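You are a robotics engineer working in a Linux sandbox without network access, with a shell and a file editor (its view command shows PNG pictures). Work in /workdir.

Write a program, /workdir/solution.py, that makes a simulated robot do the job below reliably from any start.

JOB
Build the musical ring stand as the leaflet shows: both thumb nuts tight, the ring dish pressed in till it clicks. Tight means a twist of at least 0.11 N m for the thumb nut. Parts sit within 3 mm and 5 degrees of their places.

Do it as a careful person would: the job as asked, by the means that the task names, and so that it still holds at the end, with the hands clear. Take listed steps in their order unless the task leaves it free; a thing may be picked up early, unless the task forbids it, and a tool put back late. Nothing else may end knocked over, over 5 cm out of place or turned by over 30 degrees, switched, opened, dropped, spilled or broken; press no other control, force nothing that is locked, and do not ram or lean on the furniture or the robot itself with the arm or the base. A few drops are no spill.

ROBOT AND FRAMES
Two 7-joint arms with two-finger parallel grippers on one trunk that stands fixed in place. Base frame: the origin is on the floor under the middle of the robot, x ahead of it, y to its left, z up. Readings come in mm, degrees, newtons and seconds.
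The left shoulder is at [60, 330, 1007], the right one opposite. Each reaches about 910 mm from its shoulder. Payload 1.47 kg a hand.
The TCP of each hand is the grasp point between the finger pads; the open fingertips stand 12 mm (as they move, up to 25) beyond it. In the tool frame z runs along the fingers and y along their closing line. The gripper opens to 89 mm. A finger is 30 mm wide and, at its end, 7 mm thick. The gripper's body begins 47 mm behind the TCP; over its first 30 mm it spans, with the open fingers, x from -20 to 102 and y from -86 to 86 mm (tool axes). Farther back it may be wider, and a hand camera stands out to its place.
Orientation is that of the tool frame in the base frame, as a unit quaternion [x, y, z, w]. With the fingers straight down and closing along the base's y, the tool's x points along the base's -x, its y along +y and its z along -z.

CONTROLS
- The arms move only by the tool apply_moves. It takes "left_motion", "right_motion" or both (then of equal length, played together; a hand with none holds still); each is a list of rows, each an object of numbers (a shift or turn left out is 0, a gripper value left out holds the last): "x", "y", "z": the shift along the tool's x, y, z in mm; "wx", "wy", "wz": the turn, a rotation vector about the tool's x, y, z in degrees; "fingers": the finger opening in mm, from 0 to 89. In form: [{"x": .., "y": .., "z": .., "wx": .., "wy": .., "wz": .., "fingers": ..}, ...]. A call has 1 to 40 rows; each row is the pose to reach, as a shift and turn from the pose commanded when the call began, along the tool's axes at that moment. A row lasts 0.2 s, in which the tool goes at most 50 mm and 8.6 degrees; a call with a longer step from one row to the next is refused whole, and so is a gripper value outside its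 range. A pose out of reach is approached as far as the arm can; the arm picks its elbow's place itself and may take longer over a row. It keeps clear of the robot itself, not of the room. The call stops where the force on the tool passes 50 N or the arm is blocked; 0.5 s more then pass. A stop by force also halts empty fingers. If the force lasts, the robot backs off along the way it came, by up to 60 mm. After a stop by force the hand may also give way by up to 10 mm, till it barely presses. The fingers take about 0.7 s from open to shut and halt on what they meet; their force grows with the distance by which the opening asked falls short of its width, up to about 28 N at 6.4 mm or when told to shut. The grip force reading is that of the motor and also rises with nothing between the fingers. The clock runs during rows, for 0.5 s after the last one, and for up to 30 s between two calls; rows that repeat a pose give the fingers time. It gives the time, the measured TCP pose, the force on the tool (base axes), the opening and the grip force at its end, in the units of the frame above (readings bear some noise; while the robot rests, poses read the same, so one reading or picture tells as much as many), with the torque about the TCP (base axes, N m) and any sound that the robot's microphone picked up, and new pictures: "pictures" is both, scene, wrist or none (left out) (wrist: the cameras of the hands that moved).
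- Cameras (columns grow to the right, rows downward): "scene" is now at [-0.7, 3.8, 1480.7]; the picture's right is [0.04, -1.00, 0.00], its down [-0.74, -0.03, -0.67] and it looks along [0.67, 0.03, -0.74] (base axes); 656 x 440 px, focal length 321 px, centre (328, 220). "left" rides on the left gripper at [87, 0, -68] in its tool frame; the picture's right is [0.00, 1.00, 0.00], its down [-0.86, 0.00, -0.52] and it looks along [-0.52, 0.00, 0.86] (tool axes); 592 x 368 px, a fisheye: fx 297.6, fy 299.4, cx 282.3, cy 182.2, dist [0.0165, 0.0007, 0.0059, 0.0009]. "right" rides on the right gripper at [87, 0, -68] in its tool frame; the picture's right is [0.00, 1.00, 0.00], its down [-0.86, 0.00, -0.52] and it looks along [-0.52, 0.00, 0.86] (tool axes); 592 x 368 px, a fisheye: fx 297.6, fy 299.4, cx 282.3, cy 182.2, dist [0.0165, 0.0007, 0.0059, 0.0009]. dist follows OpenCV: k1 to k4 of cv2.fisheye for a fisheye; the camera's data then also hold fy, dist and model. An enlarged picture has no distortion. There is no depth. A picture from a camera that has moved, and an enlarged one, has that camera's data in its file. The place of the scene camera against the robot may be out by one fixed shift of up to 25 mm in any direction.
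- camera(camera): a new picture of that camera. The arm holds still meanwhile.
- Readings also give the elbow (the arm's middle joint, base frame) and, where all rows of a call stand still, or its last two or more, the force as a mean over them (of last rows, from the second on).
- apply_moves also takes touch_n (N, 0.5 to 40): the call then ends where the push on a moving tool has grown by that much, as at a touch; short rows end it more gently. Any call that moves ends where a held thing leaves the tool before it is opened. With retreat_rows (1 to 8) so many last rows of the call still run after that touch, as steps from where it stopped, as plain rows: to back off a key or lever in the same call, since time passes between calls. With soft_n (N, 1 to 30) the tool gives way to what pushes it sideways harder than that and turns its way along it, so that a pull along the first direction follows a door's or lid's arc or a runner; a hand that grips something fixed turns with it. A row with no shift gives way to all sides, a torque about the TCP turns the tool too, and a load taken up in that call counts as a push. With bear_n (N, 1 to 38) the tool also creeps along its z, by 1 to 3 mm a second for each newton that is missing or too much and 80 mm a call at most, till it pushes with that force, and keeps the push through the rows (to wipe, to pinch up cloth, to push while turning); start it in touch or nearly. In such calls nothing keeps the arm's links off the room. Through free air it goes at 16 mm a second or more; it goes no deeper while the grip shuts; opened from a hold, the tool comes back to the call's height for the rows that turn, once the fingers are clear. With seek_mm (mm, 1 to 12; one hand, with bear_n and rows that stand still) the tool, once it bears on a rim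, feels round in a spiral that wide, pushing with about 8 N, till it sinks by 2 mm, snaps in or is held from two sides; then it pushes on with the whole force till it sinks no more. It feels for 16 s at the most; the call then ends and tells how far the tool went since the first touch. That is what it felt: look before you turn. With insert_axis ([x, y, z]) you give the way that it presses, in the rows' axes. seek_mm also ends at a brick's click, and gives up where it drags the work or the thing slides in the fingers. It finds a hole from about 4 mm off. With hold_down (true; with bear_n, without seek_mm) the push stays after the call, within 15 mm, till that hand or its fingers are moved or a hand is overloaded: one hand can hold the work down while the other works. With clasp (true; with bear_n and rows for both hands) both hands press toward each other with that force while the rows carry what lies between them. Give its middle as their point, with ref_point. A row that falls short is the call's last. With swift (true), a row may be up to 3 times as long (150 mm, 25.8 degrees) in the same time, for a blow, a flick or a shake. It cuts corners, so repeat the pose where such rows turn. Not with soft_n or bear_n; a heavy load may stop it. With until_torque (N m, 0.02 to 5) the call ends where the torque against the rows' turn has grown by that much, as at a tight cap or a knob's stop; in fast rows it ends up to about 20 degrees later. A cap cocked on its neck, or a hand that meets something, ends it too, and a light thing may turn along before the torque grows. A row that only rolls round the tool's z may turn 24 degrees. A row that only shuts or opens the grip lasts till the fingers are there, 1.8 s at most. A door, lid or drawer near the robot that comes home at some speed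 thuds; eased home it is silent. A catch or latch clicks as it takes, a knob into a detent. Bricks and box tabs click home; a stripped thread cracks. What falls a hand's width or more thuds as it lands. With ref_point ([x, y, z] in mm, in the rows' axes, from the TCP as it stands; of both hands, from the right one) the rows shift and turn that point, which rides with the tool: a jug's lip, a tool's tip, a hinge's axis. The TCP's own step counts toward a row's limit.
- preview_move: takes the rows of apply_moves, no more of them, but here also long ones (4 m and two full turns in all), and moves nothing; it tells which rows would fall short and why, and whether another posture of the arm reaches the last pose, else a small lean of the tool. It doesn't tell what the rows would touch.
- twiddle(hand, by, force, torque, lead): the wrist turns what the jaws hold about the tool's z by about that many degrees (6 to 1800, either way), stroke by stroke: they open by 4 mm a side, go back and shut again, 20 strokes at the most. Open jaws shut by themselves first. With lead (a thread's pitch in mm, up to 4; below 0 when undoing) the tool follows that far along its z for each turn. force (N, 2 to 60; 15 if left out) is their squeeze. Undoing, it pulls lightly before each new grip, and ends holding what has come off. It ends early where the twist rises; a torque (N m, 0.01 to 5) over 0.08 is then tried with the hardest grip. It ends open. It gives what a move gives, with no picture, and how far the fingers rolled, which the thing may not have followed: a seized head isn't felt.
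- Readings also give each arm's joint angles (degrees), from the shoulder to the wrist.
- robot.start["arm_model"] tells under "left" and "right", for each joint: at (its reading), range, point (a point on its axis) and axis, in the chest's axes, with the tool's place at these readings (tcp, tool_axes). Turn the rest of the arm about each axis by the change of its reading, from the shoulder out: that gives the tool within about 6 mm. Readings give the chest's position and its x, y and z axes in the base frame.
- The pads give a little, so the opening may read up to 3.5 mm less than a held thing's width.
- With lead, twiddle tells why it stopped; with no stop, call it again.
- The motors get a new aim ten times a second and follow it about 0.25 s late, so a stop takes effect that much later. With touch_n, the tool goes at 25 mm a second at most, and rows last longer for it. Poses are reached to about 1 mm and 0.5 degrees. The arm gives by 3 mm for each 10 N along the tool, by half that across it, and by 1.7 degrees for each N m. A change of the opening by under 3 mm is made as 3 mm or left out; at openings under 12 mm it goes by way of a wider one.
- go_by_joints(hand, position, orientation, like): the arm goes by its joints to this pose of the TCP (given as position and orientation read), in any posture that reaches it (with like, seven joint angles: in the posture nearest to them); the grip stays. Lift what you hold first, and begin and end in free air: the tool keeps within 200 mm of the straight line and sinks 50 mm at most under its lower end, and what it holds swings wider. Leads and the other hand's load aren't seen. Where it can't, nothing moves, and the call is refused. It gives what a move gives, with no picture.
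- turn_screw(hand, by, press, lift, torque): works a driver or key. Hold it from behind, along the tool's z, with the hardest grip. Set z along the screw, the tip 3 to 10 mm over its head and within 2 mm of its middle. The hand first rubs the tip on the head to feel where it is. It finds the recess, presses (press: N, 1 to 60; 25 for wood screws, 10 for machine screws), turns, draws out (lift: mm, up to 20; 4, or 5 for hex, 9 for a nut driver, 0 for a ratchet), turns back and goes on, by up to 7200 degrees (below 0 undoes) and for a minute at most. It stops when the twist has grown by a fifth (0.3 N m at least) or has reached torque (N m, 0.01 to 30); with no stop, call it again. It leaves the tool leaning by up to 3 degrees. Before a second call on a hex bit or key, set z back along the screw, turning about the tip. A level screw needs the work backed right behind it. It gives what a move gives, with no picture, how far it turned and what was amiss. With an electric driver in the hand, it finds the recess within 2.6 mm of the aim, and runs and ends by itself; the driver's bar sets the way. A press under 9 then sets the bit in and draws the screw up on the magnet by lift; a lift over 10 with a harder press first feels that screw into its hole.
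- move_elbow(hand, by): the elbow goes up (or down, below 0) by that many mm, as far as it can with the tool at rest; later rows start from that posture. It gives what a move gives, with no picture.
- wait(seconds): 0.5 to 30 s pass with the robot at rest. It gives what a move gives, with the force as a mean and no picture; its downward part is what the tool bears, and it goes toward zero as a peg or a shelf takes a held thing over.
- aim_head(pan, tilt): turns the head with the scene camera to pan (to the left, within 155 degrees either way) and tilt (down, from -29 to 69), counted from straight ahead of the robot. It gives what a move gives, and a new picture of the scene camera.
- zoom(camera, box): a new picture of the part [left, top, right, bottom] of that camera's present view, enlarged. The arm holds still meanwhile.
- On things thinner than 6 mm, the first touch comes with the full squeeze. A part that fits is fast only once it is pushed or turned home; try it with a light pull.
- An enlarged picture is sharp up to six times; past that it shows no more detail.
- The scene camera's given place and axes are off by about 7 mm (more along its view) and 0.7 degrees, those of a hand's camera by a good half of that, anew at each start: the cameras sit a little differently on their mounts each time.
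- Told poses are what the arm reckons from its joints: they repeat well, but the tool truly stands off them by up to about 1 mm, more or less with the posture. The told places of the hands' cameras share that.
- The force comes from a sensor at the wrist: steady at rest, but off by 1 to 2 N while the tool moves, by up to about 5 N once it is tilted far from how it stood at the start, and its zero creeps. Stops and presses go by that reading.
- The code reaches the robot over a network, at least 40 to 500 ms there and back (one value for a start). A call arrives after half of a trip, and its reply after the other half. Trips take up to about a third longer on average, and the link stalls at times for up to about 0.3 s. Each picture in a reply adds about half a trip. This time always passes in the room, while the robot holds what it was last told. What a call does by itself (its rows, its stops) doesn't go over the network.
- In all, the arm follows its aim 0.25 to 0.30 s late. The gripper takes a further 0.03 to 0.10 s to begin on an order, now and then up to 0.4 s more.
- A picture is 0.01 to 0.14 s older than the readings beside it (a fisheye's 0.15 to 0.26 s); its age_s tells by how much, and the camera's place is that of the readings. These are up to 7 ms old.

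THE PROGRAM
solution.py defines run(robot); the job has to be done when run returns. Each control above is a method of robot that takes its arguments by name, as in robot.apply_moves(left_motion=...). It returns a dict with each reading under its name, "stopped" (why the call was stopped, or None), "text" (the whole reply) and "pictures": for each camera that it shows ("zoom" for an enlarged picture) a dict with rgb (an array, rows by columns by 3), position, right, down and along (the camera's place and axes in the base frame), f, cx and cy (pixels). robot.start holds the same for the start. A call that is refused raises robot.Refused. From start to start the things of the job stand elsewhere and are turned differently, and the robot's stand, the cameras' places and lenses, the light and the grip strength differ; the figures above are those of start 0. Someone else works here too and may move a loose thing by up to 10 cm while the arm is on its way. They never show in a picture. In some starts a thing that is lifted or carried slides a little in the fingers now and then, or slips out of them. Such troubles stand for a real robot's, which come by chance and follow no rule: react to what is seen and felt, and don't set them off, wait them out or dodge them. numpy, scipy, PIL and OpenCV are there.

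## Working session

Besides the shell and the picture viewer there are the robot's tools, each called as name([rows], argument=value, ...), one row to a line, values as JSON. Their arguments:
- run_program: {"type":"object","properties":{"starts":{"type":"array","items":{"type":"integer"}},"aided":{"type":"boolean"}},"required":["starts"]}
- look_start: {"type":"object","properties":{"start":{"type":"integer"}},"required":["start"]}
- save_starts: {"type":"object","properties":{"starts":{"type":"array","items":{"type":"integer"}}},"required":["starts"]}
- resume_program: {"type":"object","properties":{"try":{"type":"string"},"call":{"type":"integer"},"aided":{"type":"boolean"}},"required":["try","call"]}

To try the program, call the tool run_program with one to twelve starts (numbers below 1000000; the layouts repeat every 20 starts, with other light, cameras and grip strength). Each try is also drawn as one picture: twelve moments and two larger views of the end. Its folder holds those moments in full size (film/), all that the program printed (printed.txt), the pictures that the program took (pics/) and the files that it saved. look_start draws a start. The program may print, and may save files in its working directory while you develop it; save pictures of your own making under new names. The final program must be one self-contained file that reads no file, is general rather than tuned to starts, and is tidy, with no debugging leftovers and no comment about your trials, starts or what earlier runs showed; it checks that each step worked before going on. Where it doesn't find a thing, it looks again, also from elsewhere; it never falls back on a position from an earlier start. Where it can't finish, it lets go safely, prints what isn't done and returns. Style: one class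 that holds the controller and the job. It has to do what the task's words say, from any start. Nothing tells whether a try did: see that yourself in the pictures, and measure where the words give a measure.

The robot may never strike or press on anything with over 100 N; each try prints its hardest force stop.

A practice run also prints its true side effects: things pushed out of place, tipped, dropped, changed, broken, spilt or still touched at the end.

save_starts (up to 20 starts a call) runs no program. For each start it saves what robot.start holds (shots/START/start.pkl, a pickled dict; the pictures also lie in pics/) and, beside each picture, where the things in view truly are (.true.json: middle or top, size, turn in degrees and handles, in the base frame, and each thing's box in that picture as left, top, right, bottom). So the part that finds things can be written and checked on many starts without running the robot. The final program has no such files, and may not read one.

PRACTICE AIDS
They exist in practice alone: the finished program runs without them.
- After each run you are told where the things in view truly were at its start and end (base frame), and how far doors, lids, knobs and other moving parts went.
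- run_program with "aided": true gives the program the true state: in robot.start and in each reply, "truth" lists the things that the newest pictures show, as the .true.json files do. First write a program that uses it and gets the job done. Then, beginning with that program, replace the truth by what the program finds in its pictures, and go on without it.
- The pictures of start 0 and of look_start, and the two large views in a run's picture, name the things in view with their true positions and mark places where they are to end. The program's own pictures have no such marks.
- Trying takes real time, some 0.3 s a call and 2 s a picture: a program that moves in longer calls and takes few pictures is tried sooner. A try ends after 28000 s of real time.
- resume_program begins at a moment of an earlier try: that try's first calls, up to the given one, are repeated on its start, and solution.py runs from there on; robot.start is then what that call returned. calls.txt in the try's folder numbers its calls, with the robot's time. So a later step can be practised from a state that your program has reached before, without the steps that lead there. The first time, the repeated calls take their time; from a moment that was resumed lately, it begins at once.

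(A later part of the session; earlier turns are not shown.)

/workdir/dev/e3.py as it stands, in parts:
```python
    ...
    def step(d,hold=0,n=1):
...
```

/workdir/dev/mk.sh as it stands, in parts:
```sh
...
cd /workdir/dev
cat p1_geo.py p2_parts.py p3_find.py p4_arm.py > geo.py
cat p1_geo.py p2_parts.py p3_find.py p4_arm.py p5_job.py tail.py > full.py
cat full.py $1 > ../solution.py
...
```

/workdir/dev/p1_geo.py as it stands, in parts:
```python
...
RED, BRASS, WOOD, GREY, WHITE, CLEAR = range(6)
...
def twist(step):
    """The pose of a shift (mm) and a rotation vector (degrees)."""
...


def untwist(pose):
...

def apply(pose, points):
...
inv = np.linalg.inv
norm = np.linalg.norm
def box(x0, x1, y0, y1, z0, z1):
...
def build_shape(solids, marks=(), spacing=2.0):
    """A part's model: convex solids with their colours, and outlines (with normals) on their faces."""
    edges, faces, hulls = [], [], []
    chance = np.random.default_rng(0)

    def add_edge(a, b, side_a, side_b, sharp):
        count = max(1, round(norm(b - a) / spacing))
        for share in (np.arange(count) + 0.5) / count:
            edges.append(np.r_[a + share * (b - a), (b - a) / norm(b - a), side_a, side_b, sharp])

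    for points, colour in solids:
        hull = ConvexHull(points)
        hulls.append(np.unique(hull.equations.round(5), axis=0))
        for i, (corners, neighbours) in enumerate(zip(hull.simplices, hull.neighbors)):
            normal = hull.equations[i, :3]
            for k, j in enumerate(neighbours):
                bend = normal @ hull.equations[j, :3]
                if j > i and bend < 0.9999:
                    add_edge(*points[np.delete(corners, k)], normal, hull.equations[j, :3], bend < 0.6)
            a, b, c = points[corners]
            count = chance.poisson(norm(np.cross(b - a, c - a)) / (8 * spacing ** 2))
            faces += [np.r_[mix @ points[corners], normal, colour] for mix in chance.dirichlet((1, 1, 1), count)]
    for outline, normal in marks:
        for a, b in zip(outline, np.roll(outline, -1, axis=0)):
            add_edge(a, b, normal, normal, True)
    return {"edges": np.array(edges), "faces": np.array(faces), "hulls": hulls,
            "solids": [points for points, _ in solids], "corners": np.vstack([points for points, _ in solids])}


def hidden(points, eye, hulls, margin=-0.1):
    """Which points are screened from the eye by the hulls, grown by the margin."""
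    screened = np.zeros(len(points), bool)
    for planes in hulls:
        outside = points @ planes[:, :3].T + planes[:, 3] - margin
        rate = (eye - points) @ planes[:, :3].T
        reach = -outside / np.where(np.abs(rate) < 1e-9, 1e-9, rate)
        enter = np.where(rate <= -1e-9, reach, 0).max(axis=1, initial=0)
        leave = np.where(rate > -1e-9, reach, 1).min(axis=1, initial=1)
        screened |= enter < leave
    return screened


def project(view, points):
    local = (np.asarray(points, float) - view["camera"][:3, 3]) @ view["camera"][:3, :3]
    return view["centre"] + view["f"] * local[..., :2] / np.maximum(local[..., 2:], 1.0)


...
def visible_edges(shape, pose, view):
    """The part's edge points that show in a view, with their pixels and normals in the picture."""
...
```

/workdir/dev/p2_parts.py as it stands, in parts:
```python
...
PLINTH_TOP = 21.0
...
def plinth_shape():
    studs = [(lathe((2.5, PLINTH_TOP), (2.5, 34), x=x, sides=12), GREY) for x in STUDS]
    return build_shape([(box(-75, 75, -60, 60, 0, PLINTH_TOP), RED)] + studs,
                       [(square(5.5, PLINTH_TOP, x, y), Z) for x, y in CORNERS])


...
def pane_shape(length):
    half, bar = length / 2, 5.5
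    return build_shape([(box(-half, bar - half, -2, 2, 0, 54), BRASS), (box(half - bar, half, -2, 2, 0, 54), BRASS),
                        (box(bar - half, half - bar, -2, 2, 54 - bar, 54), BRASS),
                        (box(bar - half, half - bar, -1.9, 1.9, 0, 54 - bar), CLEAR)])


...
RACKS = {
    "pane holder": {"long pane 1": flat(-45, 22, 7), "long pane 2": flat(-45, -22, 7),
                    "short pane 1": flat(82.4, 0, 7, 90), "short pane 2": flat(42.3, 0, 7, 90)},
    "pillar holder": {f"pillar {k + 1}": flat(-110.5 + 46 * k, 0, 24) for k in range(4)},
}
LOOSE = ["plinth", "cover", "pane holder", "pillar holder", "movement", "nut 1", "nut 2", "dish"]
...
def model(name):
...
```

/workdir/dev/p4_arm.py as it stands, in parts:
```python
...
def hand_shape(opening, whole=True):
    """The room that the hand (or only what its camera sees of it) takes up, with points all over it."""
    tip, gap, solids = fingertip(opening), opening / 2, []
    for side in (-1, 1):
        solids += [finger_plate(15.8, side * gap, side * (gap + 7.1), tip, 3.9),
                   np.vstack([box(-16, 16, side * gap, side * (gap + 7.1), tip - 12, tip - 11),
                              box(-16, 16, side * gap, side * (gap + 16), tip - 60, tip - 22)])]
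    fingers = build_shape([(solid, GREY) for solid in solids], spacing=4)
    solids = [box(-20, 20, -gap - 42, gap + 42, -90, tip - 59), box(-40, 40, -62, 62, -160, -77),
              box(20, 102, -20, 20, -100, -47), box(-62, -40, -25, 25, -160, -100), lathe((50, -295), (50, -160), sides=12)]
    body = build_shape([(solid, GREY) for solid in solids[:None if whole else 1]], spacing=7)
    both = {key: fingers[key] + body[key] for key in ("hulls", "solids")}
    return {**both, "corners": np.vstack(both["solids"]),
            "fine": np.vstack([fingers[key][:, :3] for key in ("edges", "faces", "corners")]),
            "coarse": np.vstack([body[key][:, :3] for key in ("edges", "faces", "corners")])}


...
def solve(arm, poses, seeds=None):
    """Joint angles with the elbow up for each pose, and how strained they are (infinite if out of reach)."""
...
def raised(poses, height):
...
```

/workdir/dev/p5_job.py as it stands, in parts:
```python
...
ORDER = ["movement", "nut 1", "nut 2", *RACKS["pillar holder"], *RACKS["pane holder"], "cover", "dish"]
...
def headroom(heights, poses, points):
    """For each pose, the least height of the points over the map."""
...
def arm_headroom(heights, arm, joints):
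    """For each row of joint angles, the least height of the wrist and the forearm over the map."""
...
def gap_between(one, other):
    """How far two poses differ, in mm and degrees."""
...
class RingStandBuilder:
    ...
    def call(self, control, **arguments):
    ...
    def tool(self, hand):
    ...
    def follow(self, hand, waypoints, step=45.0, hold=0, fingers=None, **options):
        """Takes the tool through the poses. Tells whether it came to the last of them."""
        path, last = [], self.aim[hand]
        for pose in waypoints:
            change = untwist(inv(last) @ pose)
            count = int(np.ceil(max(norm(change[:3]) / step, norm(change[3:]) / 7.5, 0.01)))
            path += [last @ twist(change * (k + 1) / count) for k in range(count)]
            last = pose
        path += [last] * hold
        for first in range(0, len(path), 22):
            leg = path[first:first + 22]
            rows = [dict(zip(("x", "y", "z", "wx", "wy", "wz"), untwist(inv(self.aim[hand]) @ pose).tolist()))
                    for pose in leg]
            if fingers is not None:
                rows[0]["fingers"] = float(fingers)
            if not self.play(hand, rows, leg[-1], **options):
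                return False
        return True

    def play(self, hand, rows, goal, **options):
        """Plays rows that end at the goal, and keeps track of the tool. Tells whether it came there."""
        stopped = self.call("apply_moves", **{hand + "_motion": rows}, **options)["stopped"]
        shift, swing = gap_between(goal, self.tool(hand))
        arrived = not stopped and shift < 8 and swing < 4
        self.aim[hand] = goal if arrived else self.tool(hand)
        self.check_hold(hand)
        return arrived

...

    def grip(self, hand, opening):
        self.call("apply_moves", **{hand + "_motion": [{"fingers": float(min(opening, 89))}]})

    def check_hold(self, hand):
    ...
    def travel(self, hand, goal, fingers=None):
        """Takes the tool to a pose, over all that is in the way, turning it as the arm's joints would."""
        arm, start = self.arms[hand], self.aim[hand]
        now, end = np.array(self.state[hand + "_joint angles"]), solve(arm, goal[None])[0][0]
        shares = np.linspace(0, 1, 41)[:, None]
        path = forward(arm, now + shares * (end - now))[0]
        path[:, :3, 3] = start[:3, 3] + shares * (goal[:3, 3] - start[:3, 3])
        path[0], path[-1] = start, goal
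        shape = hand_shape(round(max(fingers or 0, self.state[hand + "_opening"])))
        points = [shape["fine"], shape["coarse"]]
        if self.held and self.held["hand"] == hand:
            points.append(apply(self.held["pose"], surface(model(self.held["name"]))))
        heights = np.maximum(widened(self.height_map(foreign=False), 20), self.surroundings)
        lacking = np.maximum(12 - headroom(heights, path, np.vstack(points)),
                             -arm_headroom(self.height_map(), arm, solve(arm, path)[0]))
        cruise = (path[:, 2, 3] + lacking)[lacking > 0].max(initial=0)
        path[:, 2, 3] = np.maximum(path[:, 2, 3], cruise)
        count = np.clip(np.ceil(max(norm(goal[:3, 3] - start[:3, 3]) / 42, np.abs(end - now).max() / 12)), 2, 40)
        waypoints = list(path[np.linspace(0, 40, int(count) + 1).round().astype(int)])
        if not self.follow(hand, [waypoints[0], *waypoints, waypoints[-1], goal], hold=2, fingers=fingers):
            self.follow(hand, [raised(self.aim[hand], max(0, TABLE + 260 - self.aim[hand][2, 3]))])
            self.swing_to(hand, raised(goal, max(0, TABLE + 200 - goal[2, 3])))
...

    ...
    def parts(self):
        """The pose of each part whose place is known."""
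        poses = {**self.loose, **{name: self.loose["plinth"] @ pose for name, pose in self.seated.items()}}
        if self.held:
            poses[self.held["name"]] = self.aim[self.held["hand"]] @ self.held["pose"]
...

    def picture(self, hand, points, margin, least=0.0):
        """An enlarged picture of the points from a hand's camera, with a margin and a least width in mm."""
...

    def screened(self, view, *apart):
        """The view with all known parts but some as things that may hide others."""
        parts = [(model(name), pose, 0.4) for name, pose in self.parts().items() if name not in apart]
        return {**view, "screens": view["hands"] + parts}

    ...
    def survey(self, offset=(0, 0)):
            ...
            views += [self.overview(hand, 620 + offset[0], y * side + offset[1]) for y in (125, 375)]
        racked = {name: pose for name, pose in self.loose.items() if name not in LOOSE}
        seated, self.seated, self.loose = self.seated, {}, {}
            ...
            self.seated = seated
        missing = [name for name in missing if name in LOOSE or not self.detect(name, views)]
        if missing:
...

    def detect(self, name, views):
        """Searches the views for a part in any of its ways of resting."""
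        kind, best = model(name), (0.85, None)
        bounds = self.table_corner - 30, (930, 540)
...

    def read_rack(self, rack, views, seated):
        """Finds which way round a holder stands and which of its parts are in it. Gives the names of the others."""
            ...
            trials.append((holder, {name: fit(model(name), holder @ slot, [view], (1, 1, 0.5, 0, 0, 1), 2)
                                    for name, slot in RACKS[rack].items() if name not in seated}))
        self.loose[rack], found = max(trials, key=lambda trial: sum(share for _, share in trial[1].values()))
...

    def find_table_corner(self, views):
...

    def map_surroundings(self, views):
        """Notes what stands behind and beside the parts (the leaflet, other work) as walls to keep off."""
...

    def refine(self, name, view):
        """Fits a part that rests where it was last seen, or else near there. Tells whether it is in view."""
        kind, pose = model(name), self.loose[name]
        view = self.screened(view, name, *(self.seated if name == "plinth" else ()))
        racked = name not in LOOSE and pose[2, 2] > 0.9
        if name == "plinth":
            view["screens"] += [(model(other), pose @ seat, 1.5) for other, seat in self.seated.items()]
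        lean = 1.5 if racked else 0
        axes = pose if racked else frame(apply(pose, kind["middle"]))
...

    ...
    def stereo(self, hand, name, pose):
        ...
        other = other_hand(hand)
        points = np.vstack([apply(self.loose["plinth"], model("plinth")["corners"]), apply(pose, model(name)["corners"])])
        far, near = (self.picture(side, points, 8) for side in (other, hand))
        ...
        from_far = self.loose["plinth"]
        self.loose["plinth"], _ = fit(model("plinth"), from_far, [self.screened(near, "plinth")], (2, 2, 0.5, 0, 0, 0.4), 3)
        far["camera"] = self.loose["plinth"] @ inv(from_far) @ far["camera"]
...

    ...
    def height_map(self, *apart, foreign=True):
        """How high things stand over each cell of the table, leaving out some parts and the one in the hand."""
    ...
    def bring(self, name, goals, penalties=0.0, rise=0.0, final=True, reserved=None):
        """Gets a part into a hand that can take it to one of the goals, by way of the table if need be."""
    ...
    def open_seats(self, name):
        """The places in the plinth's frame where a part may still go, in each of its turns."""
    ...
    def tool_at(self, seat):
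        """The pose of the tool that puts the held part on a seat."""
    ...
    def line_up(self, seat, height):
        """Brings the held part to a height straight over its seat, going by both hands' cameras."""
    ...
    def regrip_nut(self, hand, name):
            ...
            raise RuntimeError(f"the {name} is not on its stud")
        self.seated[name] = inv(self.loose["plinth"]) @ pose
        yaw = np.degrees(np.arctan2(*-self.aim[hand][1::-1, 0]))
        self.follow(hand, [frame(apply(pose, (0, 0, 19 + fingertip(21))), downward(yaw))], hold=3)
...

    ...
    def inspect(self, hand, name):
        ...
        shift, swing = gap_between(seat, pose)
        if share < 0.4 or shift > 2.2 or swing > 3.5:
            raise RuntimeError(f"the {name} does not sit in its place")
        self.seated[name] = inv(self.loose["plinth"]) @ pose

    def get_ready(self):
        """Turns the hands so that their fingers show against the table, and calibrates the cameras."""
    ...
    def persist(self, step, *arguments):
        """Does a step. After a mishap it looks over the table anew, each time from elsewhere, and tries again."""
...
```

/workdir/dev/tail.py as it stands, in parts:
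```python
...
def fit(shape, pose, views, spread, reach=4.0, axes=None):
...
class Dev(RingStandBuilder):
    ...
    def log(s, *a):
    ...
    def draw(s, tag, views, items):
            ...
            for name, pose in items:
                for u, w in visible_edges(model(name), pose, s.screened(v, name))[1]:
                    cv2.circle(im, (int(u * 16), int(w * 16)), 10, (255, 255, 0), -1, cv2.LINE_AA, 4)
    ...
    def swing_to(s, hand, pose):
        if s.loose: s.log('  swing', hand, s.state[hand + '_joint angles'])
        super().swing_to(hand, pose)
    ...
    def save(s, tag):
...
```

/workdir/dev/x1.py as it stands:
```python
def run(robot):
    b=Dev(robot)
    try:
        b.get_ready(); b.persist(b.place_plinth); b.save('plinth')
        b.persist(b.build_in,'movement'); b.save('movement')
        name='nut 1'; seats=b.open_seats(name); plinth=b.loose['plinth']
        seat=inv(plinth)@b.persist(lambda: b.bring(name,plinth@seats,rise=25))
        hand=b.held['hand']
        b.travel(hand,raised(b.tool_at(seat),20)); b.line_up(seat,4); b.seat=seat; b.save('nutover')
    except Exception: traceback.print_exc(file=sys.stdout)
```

View /tmp/m.png

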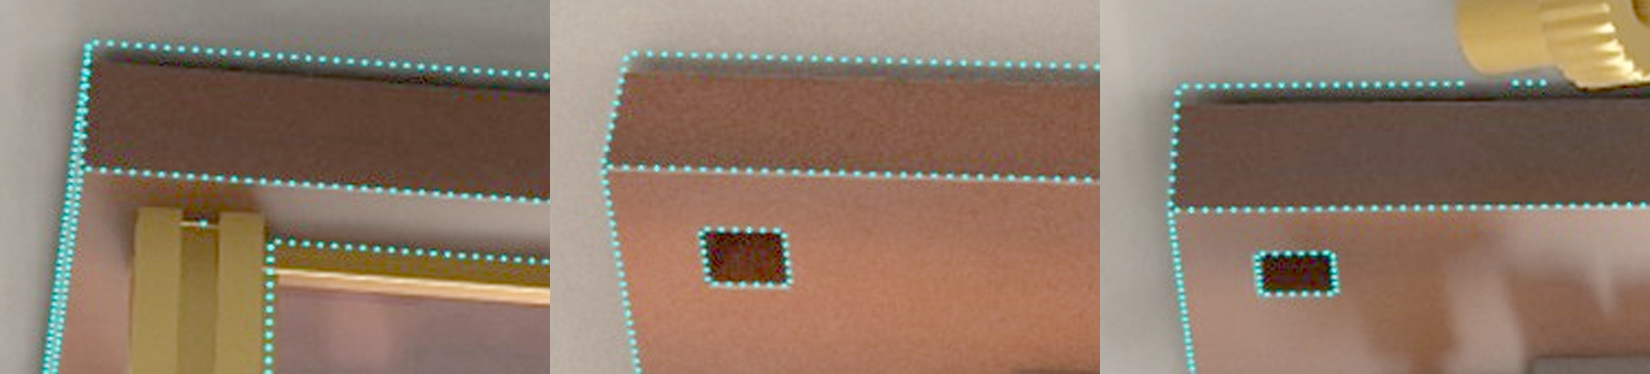

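```bash
cd /workdir/dev
python3 - <<'E'
s=open('p1_geo.py').read()
s=s.replace('''        hulls.append(np.unique(hull.equations.round(5), axis=0))
''','''        middle = points.mean(axis=0)
        hulls.append((np.unique(hull.equations.round(5), axis=0), middle, norm(points - middle, axis=1).max()))
''')
a=s.index("def hidden("); b=s.index("def project(")
s=s[:a]+'''def joined(pieces):
    """One model made of several, each given with its pose."""
    edges, faces, hulls, solids = [], [], [], []
    for shape, pose in pieces:
        for rows, whole in ((shape["edges"], edges), (shape["faces"], faces)):
            directions = (rows[:, 3:-1].reshape(len(rows), -1, 3) @ pose[:3, :3].T).reshape(len(rows), -1)
            whole.append(np.c_[apply(pose, rows[:, :3]), directions, rows[:, -1]])
        hulls += [(planes @ inv(pose), apply(pose, middle), radius) for planes, middle, radius in shape["hulls"]]
        solids += [apply(pose, corners) for corners in shape["solids"]]
    return {"edges": np.vstack(edges), "faces": np.vstack(faces), "hulls": hulls, "solids": solids,
            "corners": np.vstack(solids)}


def hidden(points, eye, hulls, margin=-0.1):
    """Which points are screened from the eye by the hulls, grown by the margin."""
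    screened = np.zeros(len(points), bool)
    rays = (points - eye) / norm(points - eye, axis=1)[:, None]
    for planes, middle, radius in hulls:
        near = ~screened & ((middle - eye) @ (middle - eye) - (rays @ (middle - eye)) ** 2 < (radius + 3) ** 2)
        outside = points[near] @ planes[:, :3].T + planes[:, 3] - margin
        rate = (eye - points[near]) @ planes[:, :3].T
        reach = -outside / np.where(np.abs(rate) < 1e-9, 1e-9, rate)
        enter = np.where(rate <= -1e-9, reach, 0).max(axis=1, initial=0)
        screened[near] = enter < np.where(rate > -1e-9, reach, 1).min(axis=1, initial=1)
    return screened


'''+s[b:]
open('p1_geo.py','w').write(s)

s=open('p2_parts.py').read()
s=s.replace('''    return build_shape([(box(-75, 75, -60, 60, 0, PLINTH_TOP), RED)] + studs,''','''    return build_shape([(box(-75, 75, -60, 60, 3, PLINTH_TOP), RED), (box(-50, 50, -35, 35, 0, 3), CLEAR)] + studs,''')
s=s.replace('''                        (box(bar - half, half - bar, -1.9, 1.9, 0, 54 - bar), CLEAR)])''','''                        (box(bar - half, half - bar, -2, 2, 0, bar), BRASS),
                        (box(bar - half, half - bar, -1.9, 1.9, bar, 54 - bar), CLEAR)])''')
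open('p2_parts.py','w').write(s)

s=open('p4_arm.py').read()
s=s.replace('''    both = {key: fingers[key] + body[key] for key in ("hulls", "solids")}
    return {**both, "corners": np.vstack(both["solids"]),
''','''    return {**joined([(fingers, np.eye(4)), (body, np.eye(4))]),
''')
open('p4_arm.py','w').write(s)

s=open('p5_job.py').read()
s=s.replace('''            if not self.play(hand, rows, leg[-1], **options):''','''            if not self.play(hand, rows, **options):''')
s=s.replace('''            leg = path[first:first + 22]
            rows = [dict(zip(("x", "y", "z", "wx", "wy", "wz"), untwist(inv(self.aim[hand]) @ pose).tolist()))
                    for pose in leg]
            if fingers is not None:
                rows[0]["fingers"] = float(fingers)
            if not self.play(hand, rows, **options):''','''            steps = [untwist(inv(self.aim[hand]) @ pose) for pose in path[first:first + 22]]
            if not self.play(hand, steps, fingers, **options):''')
a=s.index("    def play("); b=s.index("    def grip(")
s=s[:a]+'''    def play(self, hand, steps, fingers=None, **options):
        """Plays rows of shifts and turns, and keeps track of the commanded pose. Tells whether all were played."""
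        rows = [dict(zip(("x", "y", "z", "wx", "wy", "wz"), step.tolist())) for step in steps]
        if fingers is not None:
            rows[0]["fingers"] = float(fingers)
        stopped = self.call("apply_moves", **{hand + "_motion": rows}, **options)["stopped"]
        passed = np.linspace([0 * steps[0], *steps[:-1]], steps, 25).reshape(-1, 6) if stopped else steps[-1:]
        aim = min((self.aim[hand] @ twist(step) for step in passed),
                  key=lambda pose: norm((pose - self.tool(hand)) * (50, 50, 50, 1)))
        on_course = max(gap_between(aim, self.tool(hand)) / np.array([3 if stopped else 12, 4])) < 1
        self.aim[hand] = aim if on_course else self.tool(hand)
        self.check_hold(hand)
        return on_course and not stopped

    def roll(self, hand, angle, step=20.0, **options):
        steps = np.linspace(np.zeros(6), np.r_[np.zeros(5), angle], int(abs(angle) / step) + 2)
        return self.play(hand, [*steps[1:], steps[-1]], **options)

'''+s[b:]
s=s.replace('''        lacking = np.maximum(12 - headroom(heights, path, np.vstack(points)),
                             -arm_headroom(self.height_map(), arm, solve(arm, path)[0]))
''','''        joints, strain = solve(arm, path)
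        lacking = np.maximum(12 - headroom(heights, path, np.vstack(points)),
                             -arm_headroom(self.height_map(), arm, joints) * np.isfinite(strain))
''')
s=s.replace('''    def picture(self, hand''','''    def looks_of(self, name):
        """A part's model; that of the plinth takes in all that is built onto it."""
        if name != "plinth" or not self.seated:
            return model(name)
        pieces = [(model(name), np.eye(4))] + [(model(other), seat) for other, seat in self.seated.items()]
        return {**model(name), **joined(pieces), "rests": [(model(name)["rests"][0][0], 360)]}

    def picture(self, hand''',1)
s=s.replace('''    def screened(self, view, *apart):
        """The view with all known parts but some as things that may hide others."""
''','''    def screened(self, view, *apart):
        """The view with all known parts but some as things that may hide others."""
        apart += tuple(self.seated) if "plinth" in apart else ()
''')
s=s.replace('''        poses = {**self.loose, **{name: self.loose["plinth"] @ pose for name, pose in self.seated.items()}}
''','''        poses = {**self.loose, **{name: self.loose["plinth"] @ seat for name, seat in self.seated.items()
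                                  if "plinth" in self.loose}}
''')
a=s.index("        racked = {name: pose"); b=s.index("        missing = [name for name in missing")
s=s[:a]+'''        self.loose, missing = {}, []
        for name in LOOSE:
            if name not in self.seated and not self.detect(name, views):
                missing.append(name)
            if name in RACKS and name in self.loose:
                missing += self.read_rack(name, views)
            if name == "pillar holder":
                self.find_table_corner(views)
'''+s[b:]
s=s.replace("def read_rack(self, rack, views, seated):","def read_rack(self, rack, views):").replace("if name not in seated}))","if name not in self.seated}))")
s=s.replace('''        kind, best = model(name), (0.85, None)''','''        kind, best = self.looks_of(name), (0.85, None)''')
s=s.replace('''        kind, pose = model(name), self.loose[name]
        view = self.screened(view, name, *(self.seated if name == "plinth" else ()))
        racked = name not in LOOSE and pose[2, 2] > 0.9
        if name == "plinth":
            view["screens"] += [(model(other), pose @ seat, 1.5) for other, seat in self.seated.items()]
''','''        kind, pose, view = self.looks_of(name), self.loose[name], self.screened(view, name)
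        racked = name not in LOOSE and pose[2, 2] > 0.9
''')
s=s.replace('''        points = np.vstack([apply(self.loose["plinth"], model("plinth")["corners"]), apply(pose, model(name)["corners"])])''','''        stand = self.looks_of("plinth")
        points = np.vstack([apply(self.loose["plinth"], stand["corners"]), apply(pose, model(name)["corners"])])''')
s=s.replace('''fit(model("plinth"), from_far, [''','''fit(stand, from_far, [''')
s=s.replace('''        self.seated[name] = inv(self.loose["plinth"]) @ pose
''','''        self.seated[name] = inv(self.loose["plinth"]) @ pose
''')
s=s.replace('''        if share < 0.4 or shift > 2.2 or swing > 3.5:
            raise RuntimeError(f"the {name} does not sit in its place")
        self.seated[name] = inv(self.loose["plinth"]) @ pose
''','''        if share < 0.4 or shift > 2.8 or swing > 4.5:
            raise RuntimeError(f"the {name} does not sit in its place")
''')
open('p5_job.py','w').write(s)
s=open('tail.py').read()
s=s.replace("for u, w in visible_edges(model(name), pose","for u, w in visible_edges(s.looks_of(name), pose")
s=s.replace("""        if s.loose: s.log('  swing', hand, s.state[hand + '_joint angles'])""","""        if s.loose: s.log('  swing', hand, s.state[hand + '_joint angles'], pose[:3, 3], getattr(s, 'last_short', None))""")
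s=s.replace("    def map_surroundings","""    def play(s, hand, steps, *a, **k):
        goal = s.aim[hand] @ twist(steps[-1]); ok = super().play(hand, steps, *a, **k)
        if not ok and not k: s.log('  short', hand, goal[:3, 3], s.tool(hand)[:3, 3], np.array(gap_between(goal, s.tool(hand))), s.state[hand + '_joint angles'], str(s.state['stopped'])[:150])
        return ok
    def map_surroundings""",1)
open('tail.py','w').write(s)
open('x1.py','w').write('''def run(robot):
    b=Dev(robot)
    try:
        b.get_ready(); b.persist(b.place_plinth); b.save('plinth')
        for n in ORDER[:-1]: b.persist(b.build_in,n); b.save(n)
        name='dish'; seats=b.open_seats(name); plinth=b.loose['plinth']
        seat=inv(plinth)@b.persist(lambda: b.bring(name,plinth@seats,rise=95))
        hand=b.held['hand']
        b.travel(hand,raised(b.tool_at(seat),85)); b.line_up(seat,74); b.seat=seat; b.save('dishover')
    except Exception: traceback.print_exc(file=sys.stdout)
''')
E
sh mk.sh x1.py
```

```text
(no output)
```

run_program(starts=[2])

```text
start 2: the program ran to its end; ended at 1047 s after 517 calls; force stops 0; side effects: none; picture: runs/022_start2/film.png
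truly, at the start (base frame, mm): wooden plinth middle [587.0, -40.0, 757.0], turned -5.0 degrees; music movement middle [613.0, -262.0, 749.0], turned 13.0 degrees; pillar middle [736.0, -126.0, 803.0], turned -83.0 degrees; pillar middle [742.0, -172.0, 803.0], turned -83.0 degrees; pillar middle [747.0, -218.0, 803.0], turned -83.0 degrees; pillar middle [753.0, -263.0, 803.0], turned -83.0 degrees; long pane middle [513.0, 269.0, 774.0], turned -96.0 degrees; long pane middle [556.0, 264.0, 774.0], turned -96.0 degrees; short pane middle [525.0, 180.0, 774.0], turned -6.0 degrees; short pane middle [521.0, 140.0, 774.0], turned -6.0 degrees; wooden cover middle [721.0, 192.0, 751.0], turned 53.0 degrees; thumb nut middle [670.0, -369.0, 750.0], turned -5.0 degrees; thumb nut middle [581.0, -332.0, 750.0], turned 108.0 degrees; ring dish middle [491.0, -270.0, 773.0], turned 73.0 degrees; pane holder middle [530.0, 222.0, 749.0], turned -96.0 degrees; pillar holder middle [750.0, -236.0, 757.0], turned -83.0 degrees
truly, at the end (base frame, mm): wooden plinth middle [538.0, 0.0, 757.0], turned -2.0 degrees; music movement middle [538.0, 1.0, 770.0], turned -2.0 degrees; pillar middle [594.0, -44.0, 790.0], turned -92.0 degrees; pillar middle [478.0, -40.0, 790.0], turned 178.0 degrees; pillar middle [751.0, -243.0, 799.0], turned -83.0 degrees; pillar middle [755.0, -274.0, 804.0], turned -83.0 degrees; long pane middle [513.0, 269.0, 774.0], turned -96.0 degrees; long pane middle [556.0, 264.0, 774.0], turned -96.0 degrees; short pane middle [525.0, 180.0, 774.0], turned -6.0 degrees; short pane middle [521.0, 140.0, 774.0], turned -6.0 degrees; wooden cover middle [721.0, 192.0, 751.0], turned 53.0 degrees; thumb nut middle [501.0, 2.0, 778.0], turned -28.0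 degrees; thumb nut middle [575.0, -1.0, 778.0], turned 126.0 degrees; ring dish middle [491.0, -270.0, 773.0], turned 73.0 degrees; pane holder middle [530.0, 222.0, 749.0], turned -96.0 degrees; slotted step middle [480.0, 655.0, 749.0], turned -89.0 degrees
 grip 17.3 28.2 [0.2, -0.3, 0.7] [ 0.86  0.41 -0.56]
[386 716s]   gauge pillar 3 share 0.75 plinth 0.28 [-1.35 -1.84 -0.05 -0.89] inhand [-0.08 -0.11  0.45  0.12 -0.25  0.78] aim-cam [ 1.68 -2.1   0.51 -0.38 -0.14  0.05]
[389 719s]   gauge pillar 3 share 0.75 plinth 0.33 [-1.59 -2.26  0.19 -0.26] inhand [ 0.13  0.16 -0.1  -0.25  0.06 -0.72] aim-cam [ 0.76 -1.71  0.2  -0.3   0.    0.11]
[392 724s]   lower 10.4 [0.2, -0.1, 0.1]
[395 728s]   lower 10.4 [0.0, -0.3, -0.1]
[398 732s]   lower 10.4 [0.2, -0.4, 0.0]
[401 736s]   lower 10.7 [0.2, -0.4, 0.2]
[404 739s]   lower 10.6 [0.0, -0.5, 0.3]
[407 743s]   lower 10.4 [-0.2, -0.1, 0.4]
[410 747s]   lower 10.5 [-0.2, -0.4, 0.4]
[413 751s]   lower 10.5 [0.3, -0.4, 0.5]
[416 754s]   lower 10.5 [0.3, -0.4, -0.2]
[419 758s]   lower 10.5 [0.4, 0.1, 0.3]
[422 762s]   lower 10.4 [-0.3, -0.4, 0.4]
Trouble: the pillar 3 does not go in.
[426 771s]   lower 8.5 [-0.1, -0.3, -0.7]
[430 775s]   look pillar 3 True 0.92 [1.03 0.32]
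[443 809s] survey [ 414. -418.] {'plinth': [538.0, 1.0], 'cover': [722.0, 193.0], 'pane holder': [530.0, 222.0], 'pillar holder': [751.0, -237.0], 'dish': [487.0, -320.0]}
[443 809s] route pillar 3 right pick [ 749. -219.  829.   97.    0.] place [598.  42. 816.  -2.   0.] w 17 True 0.3s
[445 827s]   look pillar 3 True 0.93 [1.38 0.26]
[449 834s]   grip 17.3 27.9 [-0.3, -0.4, 0.0] [ 1.24  0.96 -0.39]
[454 842s]   gauge pillar 3 share 0.72 plinth 0.28 [ 0.   -0.49 -0.56  0.7 ] inhand [-3.73 -0.07  3.83  0.36  1.24  0.13] aim-cam [ 1.26 -1.83  0.54 -0.16 -0.17  0.04]
[457 845s]   gauge pillar 3 share 0.55 plinth 0.37 [1.92 1.57 0.11 1.5 ] inhand [-3.21  0.08  2.45 -0.28  0.09 -0.86] aim-cam [ 0.84 -1.93  0.59 -0.34 -0.03  0.15]
[460 848s]   gauge pillar 3 share 0.36 plinth 0.36 [-1.71 -2.39 -0.44 -0.47] inhand [-0.  0.  0.  0.  0. -0.] aim-cam [ 0.89 -2.17  0.44 -0.62  0.05  0.08]
Trouble: the pillar 3 does not sit in the fingers as it should.
[464 858s]   lower 4.2 [0.3, -0.4, 0.6]
[468 863s]   look pillar 3 False 0.29 [0. 0.]
Trouble: the pillar 3 is not where it was.
Trouble: not found: pillar 3, pillar 4.
Trouble: not found: pillar 3.
Trouble: not found: pillar 3.
Trouble: not found: pillar 3, pillar 4.
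Traceback (most recent call last):
  File "solution.py", line 1405, in run
    for n in ORDER[:-1]: b.persist(b.build_in,n); b.save(n)
                         ~~~~~~~~~^^^^^^^^^^^^^^
  File "solution.py", line 1300, in persist
    raise RuntimeError("too many mishaps")
RuntimeError: too many mishaps
```

```bash
cd /workdir; grep -v "saved\|gauge\|  grip\|look.*True" runs/022_start2/printed.txt | cut -c1-190 | head -70
```

```text
[9 15s] cal left 0.84 [-3.88 -1.3   5.83 -0.22  0.01 -0.04]
[16 21s] cal right 0.84 [ 0.39  1.27  0.47  0.04 -0.14  0.34]
[27 48s] survey [ 414. -418.] {'plinth': [588.0, -39.0], 'cover': [722.0, 193.0], 'pane holder': [530.0, 222.0], 'pillar holder': [751.0, -237.0], 'movement': [613.0, -263.0], 'nut 1': [682.
[27 48s] route plinth right pick [588. -39. 779. -95.   0.] place [532.  -6. 779. -95.   0.] w 79 True 0.4s
[38 84s]   lower 0.7 [0.0, -0.3, -2.1]
[42 88s] route movement right pick [ 613. -263.  765.   12.    0.] place [533.  -6. 787.  -5.   0.] w 42 True 0.3s
[60 118s]   lower -0.4 [-1.5, -1.9, 3.9]
[65 123s]   inspect movement 0.80 [ 0.24  0.35  0.1  -0.14  0.07 -0.23]
[65 123s] route nut 1 right pick [ 654. -369.  770.   -5.   47.] place [ 546. -162.  773.  -60.  -30.] w 21.1 False 10.3s
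[75 156s]   lower -0.5 [0.2, -0.7, 1.0]
[79 160s] route nut 1 right pick [ 539. -148.  784.  -31.    0.] place [497.  -2. 815.  25.   0.] w 21.1 True 0.9s
[96 185s]   lower -0.5 [-1.8, -1.7, 4.5]
 z29.8 z29.3 z28.8 z28.1 z27.5 z26.9 z26.3 z25.8 z25.1 z24.8 T0.06/F4 T0.07/F5 T0.06/F5 T0.07/F4 T0.08/F4 T0.08/F4 T0.11/F4 T0.10/F4 T0.13/F4 T0.14/F5 T0.14/F5 T0.14/F3 T0.16/F3[183 335s]   
[183 335s] route nut 2 right pick [ 586. -344.  769.  -71.  -27.] place [ 646. -204.  770.   90.   50.] w 21.1 False 9.9s
[196 378s]   lower 0.7 [0.2, -0.8, 1.1]
[200 382s]   look nut 2 False 0.38 [0. 0.]
Trouble: the nut 2 is not where it was.
[213 417s] survey [ 414. -418.] {'plinth': [533.0, -3.0], 'cover': [722.0, 193.0], 'pane holder': [530.0, 222.0], 'pillar holder': [750.0, -237.0], 'nut 2': [646.0, -186.0], 'dish': [487.0, 
[213 417s] route nut 2 right pick [ 646. -186.  785.   90.    0.] place [570.  -6. 815. -35.   0.] w 21.1 True 0.6s
[231 460s]   lower 1.9 [-0.5, -0.9, 0.6]
 z29.9 z29.5 z28.8 z28.2 z27.7 z27.0 z26.6 z25.9 z25.5 T0.07/F4 T0.06/F4 T0.07/F4 T0.07/F4 T0.10/F4 T0.09/F4 T0.12/F4 T0.12/F4 T0.13/F4 T0.15/F4 T0.16/F4[309 599s]   inspect nut 2 0.67 [-0.3
[309 599s] route pillar 1 right pick [ 740. -127.  832.    7.   15.] place [597. -46. 819.  -2.  15.] w 17 True 0.4s
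[326 627s]   lower 8.7 [-0.4, -1.0, 0.2]
[330 632s]   lower -0.4 [-2.3, -1.4, 3.4]
[335 637s]   inspect pillar 1 0.90 [-0.03  0.03  0.1  -0.06  0.12 -0.22]
[335 637s] route pillar 2 right pick [ 743. -173.  829.   97.    0.] place [480. -41. 816.  -2.   0.] w 17 True 0.3s
[353 668s]   lower 8.6 [-0.3, -0.8, 0.3]
[356 672s]   lower 8.1 [-0.1, -0.5, 0.1]
[359 676s]   lower 9.1 [-0.2, -0.6, 0.2]
[362 679s]   lower 8.3 [-0.2, -0.4, 0.0]
[365 683s]   lower 9.8 [0.6, -0.1, 0.1]
[369 688s]   lower -0.2 [-1.1, -3.4, 4.3]
[374 693s]   inspect pillar 2 0.89 [ 0.28 -0.14 -0.   -0.12  0.02 -0.91]
[374 693s] route pillar 3 right pick [ 748. -219.  829.   97.    0.] place [599.  40. 816.  -2.   0.] w 17 True 0.3s
[392 724s]   lower 10.4 [0.2, -0.1, 0.1]
[395 728s]   lower 10.4 [0.0, -0.3, -0.1]
[398 732s]   lower 10.4 [0.2, -0.4, 0.0]
[401 736s]   lower 10.7 [0.2, -0.4, 0.2]
[404 739s]   lower 10.6 [0.0, -0.5, 0.3]
[407 743s]   lower 10.4 [-0.2, -0.1, 0.4]
[410 747s]   lower 10.5 [-0.2, -0.4, 0.4]
[413 751s]   lower 10.5 [0.3, -0.4, 0.5]
[416 754s]   lower 10.5 [0.3, -0.4, -0.2]
[419 758s]   lower 10.5 [0.4, 0.1, 0.3]
[422 762s]   lower 10.4 [-0.3, -0.4, 0.4]
Trouble: the pillar 3 does not go in.
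[426 771s]   lower 8.5 [-0.1, -0.3, -0.7]
[443 809s] survey [ 414. -418.] {'plinth': [538.0, 1.0], 'cover': [722.0, 193.0], 'pane holder': [530.0, 222.0], 'pillar holder': [751.0, -237.0], 'dish': [487.0, -320.0]}
[443 809s] route pillar 3 right pick [ 749. -219.  829.   97.    0.] place [598.  42. 816.  -2.   0.] w 17 True 0.3s
Trouble: the pillar 3 does not sit in the fingers as it should.
[464 858s]   lower 4.2 [0.3, -0.4, 0.6]
[468 863s]   look pillar 3 False 0.29 [0. 0.]
Trouble: the pillar 3 is not where it was.
Trouble: not found: pillar 3, pillar 4.
Trouble: not found: pillar 3.
Trouble: not found: pillar 3.
Trouble: not found: pillar 3, pillar 4.
Traceback (most recent call last):
  File "solution.py", line 1405, in run
    for n in ORDER[:-1]: b.persist(b.build_in,n); b.save(n)
                         ~~~~~~~~~^^^^^^^^^^^^^^
  File "solution.py", line 1300, in persist
    raise RuntimeError("too many mishaps")
RuntimeError: too many mishaps
```

```bash
cd /workdir && wc -l dev/*.py && ls runs | tail -5
```

```text
    85 dev/devv.py
    26 dev/e1.py
    42 dev/e2.py
    25 dev/e3.py
    28 dev/e4.py
    31 dev/e5.py
  1400 dev/full.py
   656 dev/geo.py
    31 dev/kin0.py
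    50 dev/lib0.py
    11 dev/mont.py
   301 dev/p1_geo.py
   101 dev/p2_parts.py
    83 dev/p3_find.py
   171 dev/p4_arm.py
   644 dev/p5_job.py
   100 dev/tail.py
    10 dev/x1.py
     5 dev/x2.py
  3800 total
018_start1
019_start1
020_start1
021_start1
022_start2
```

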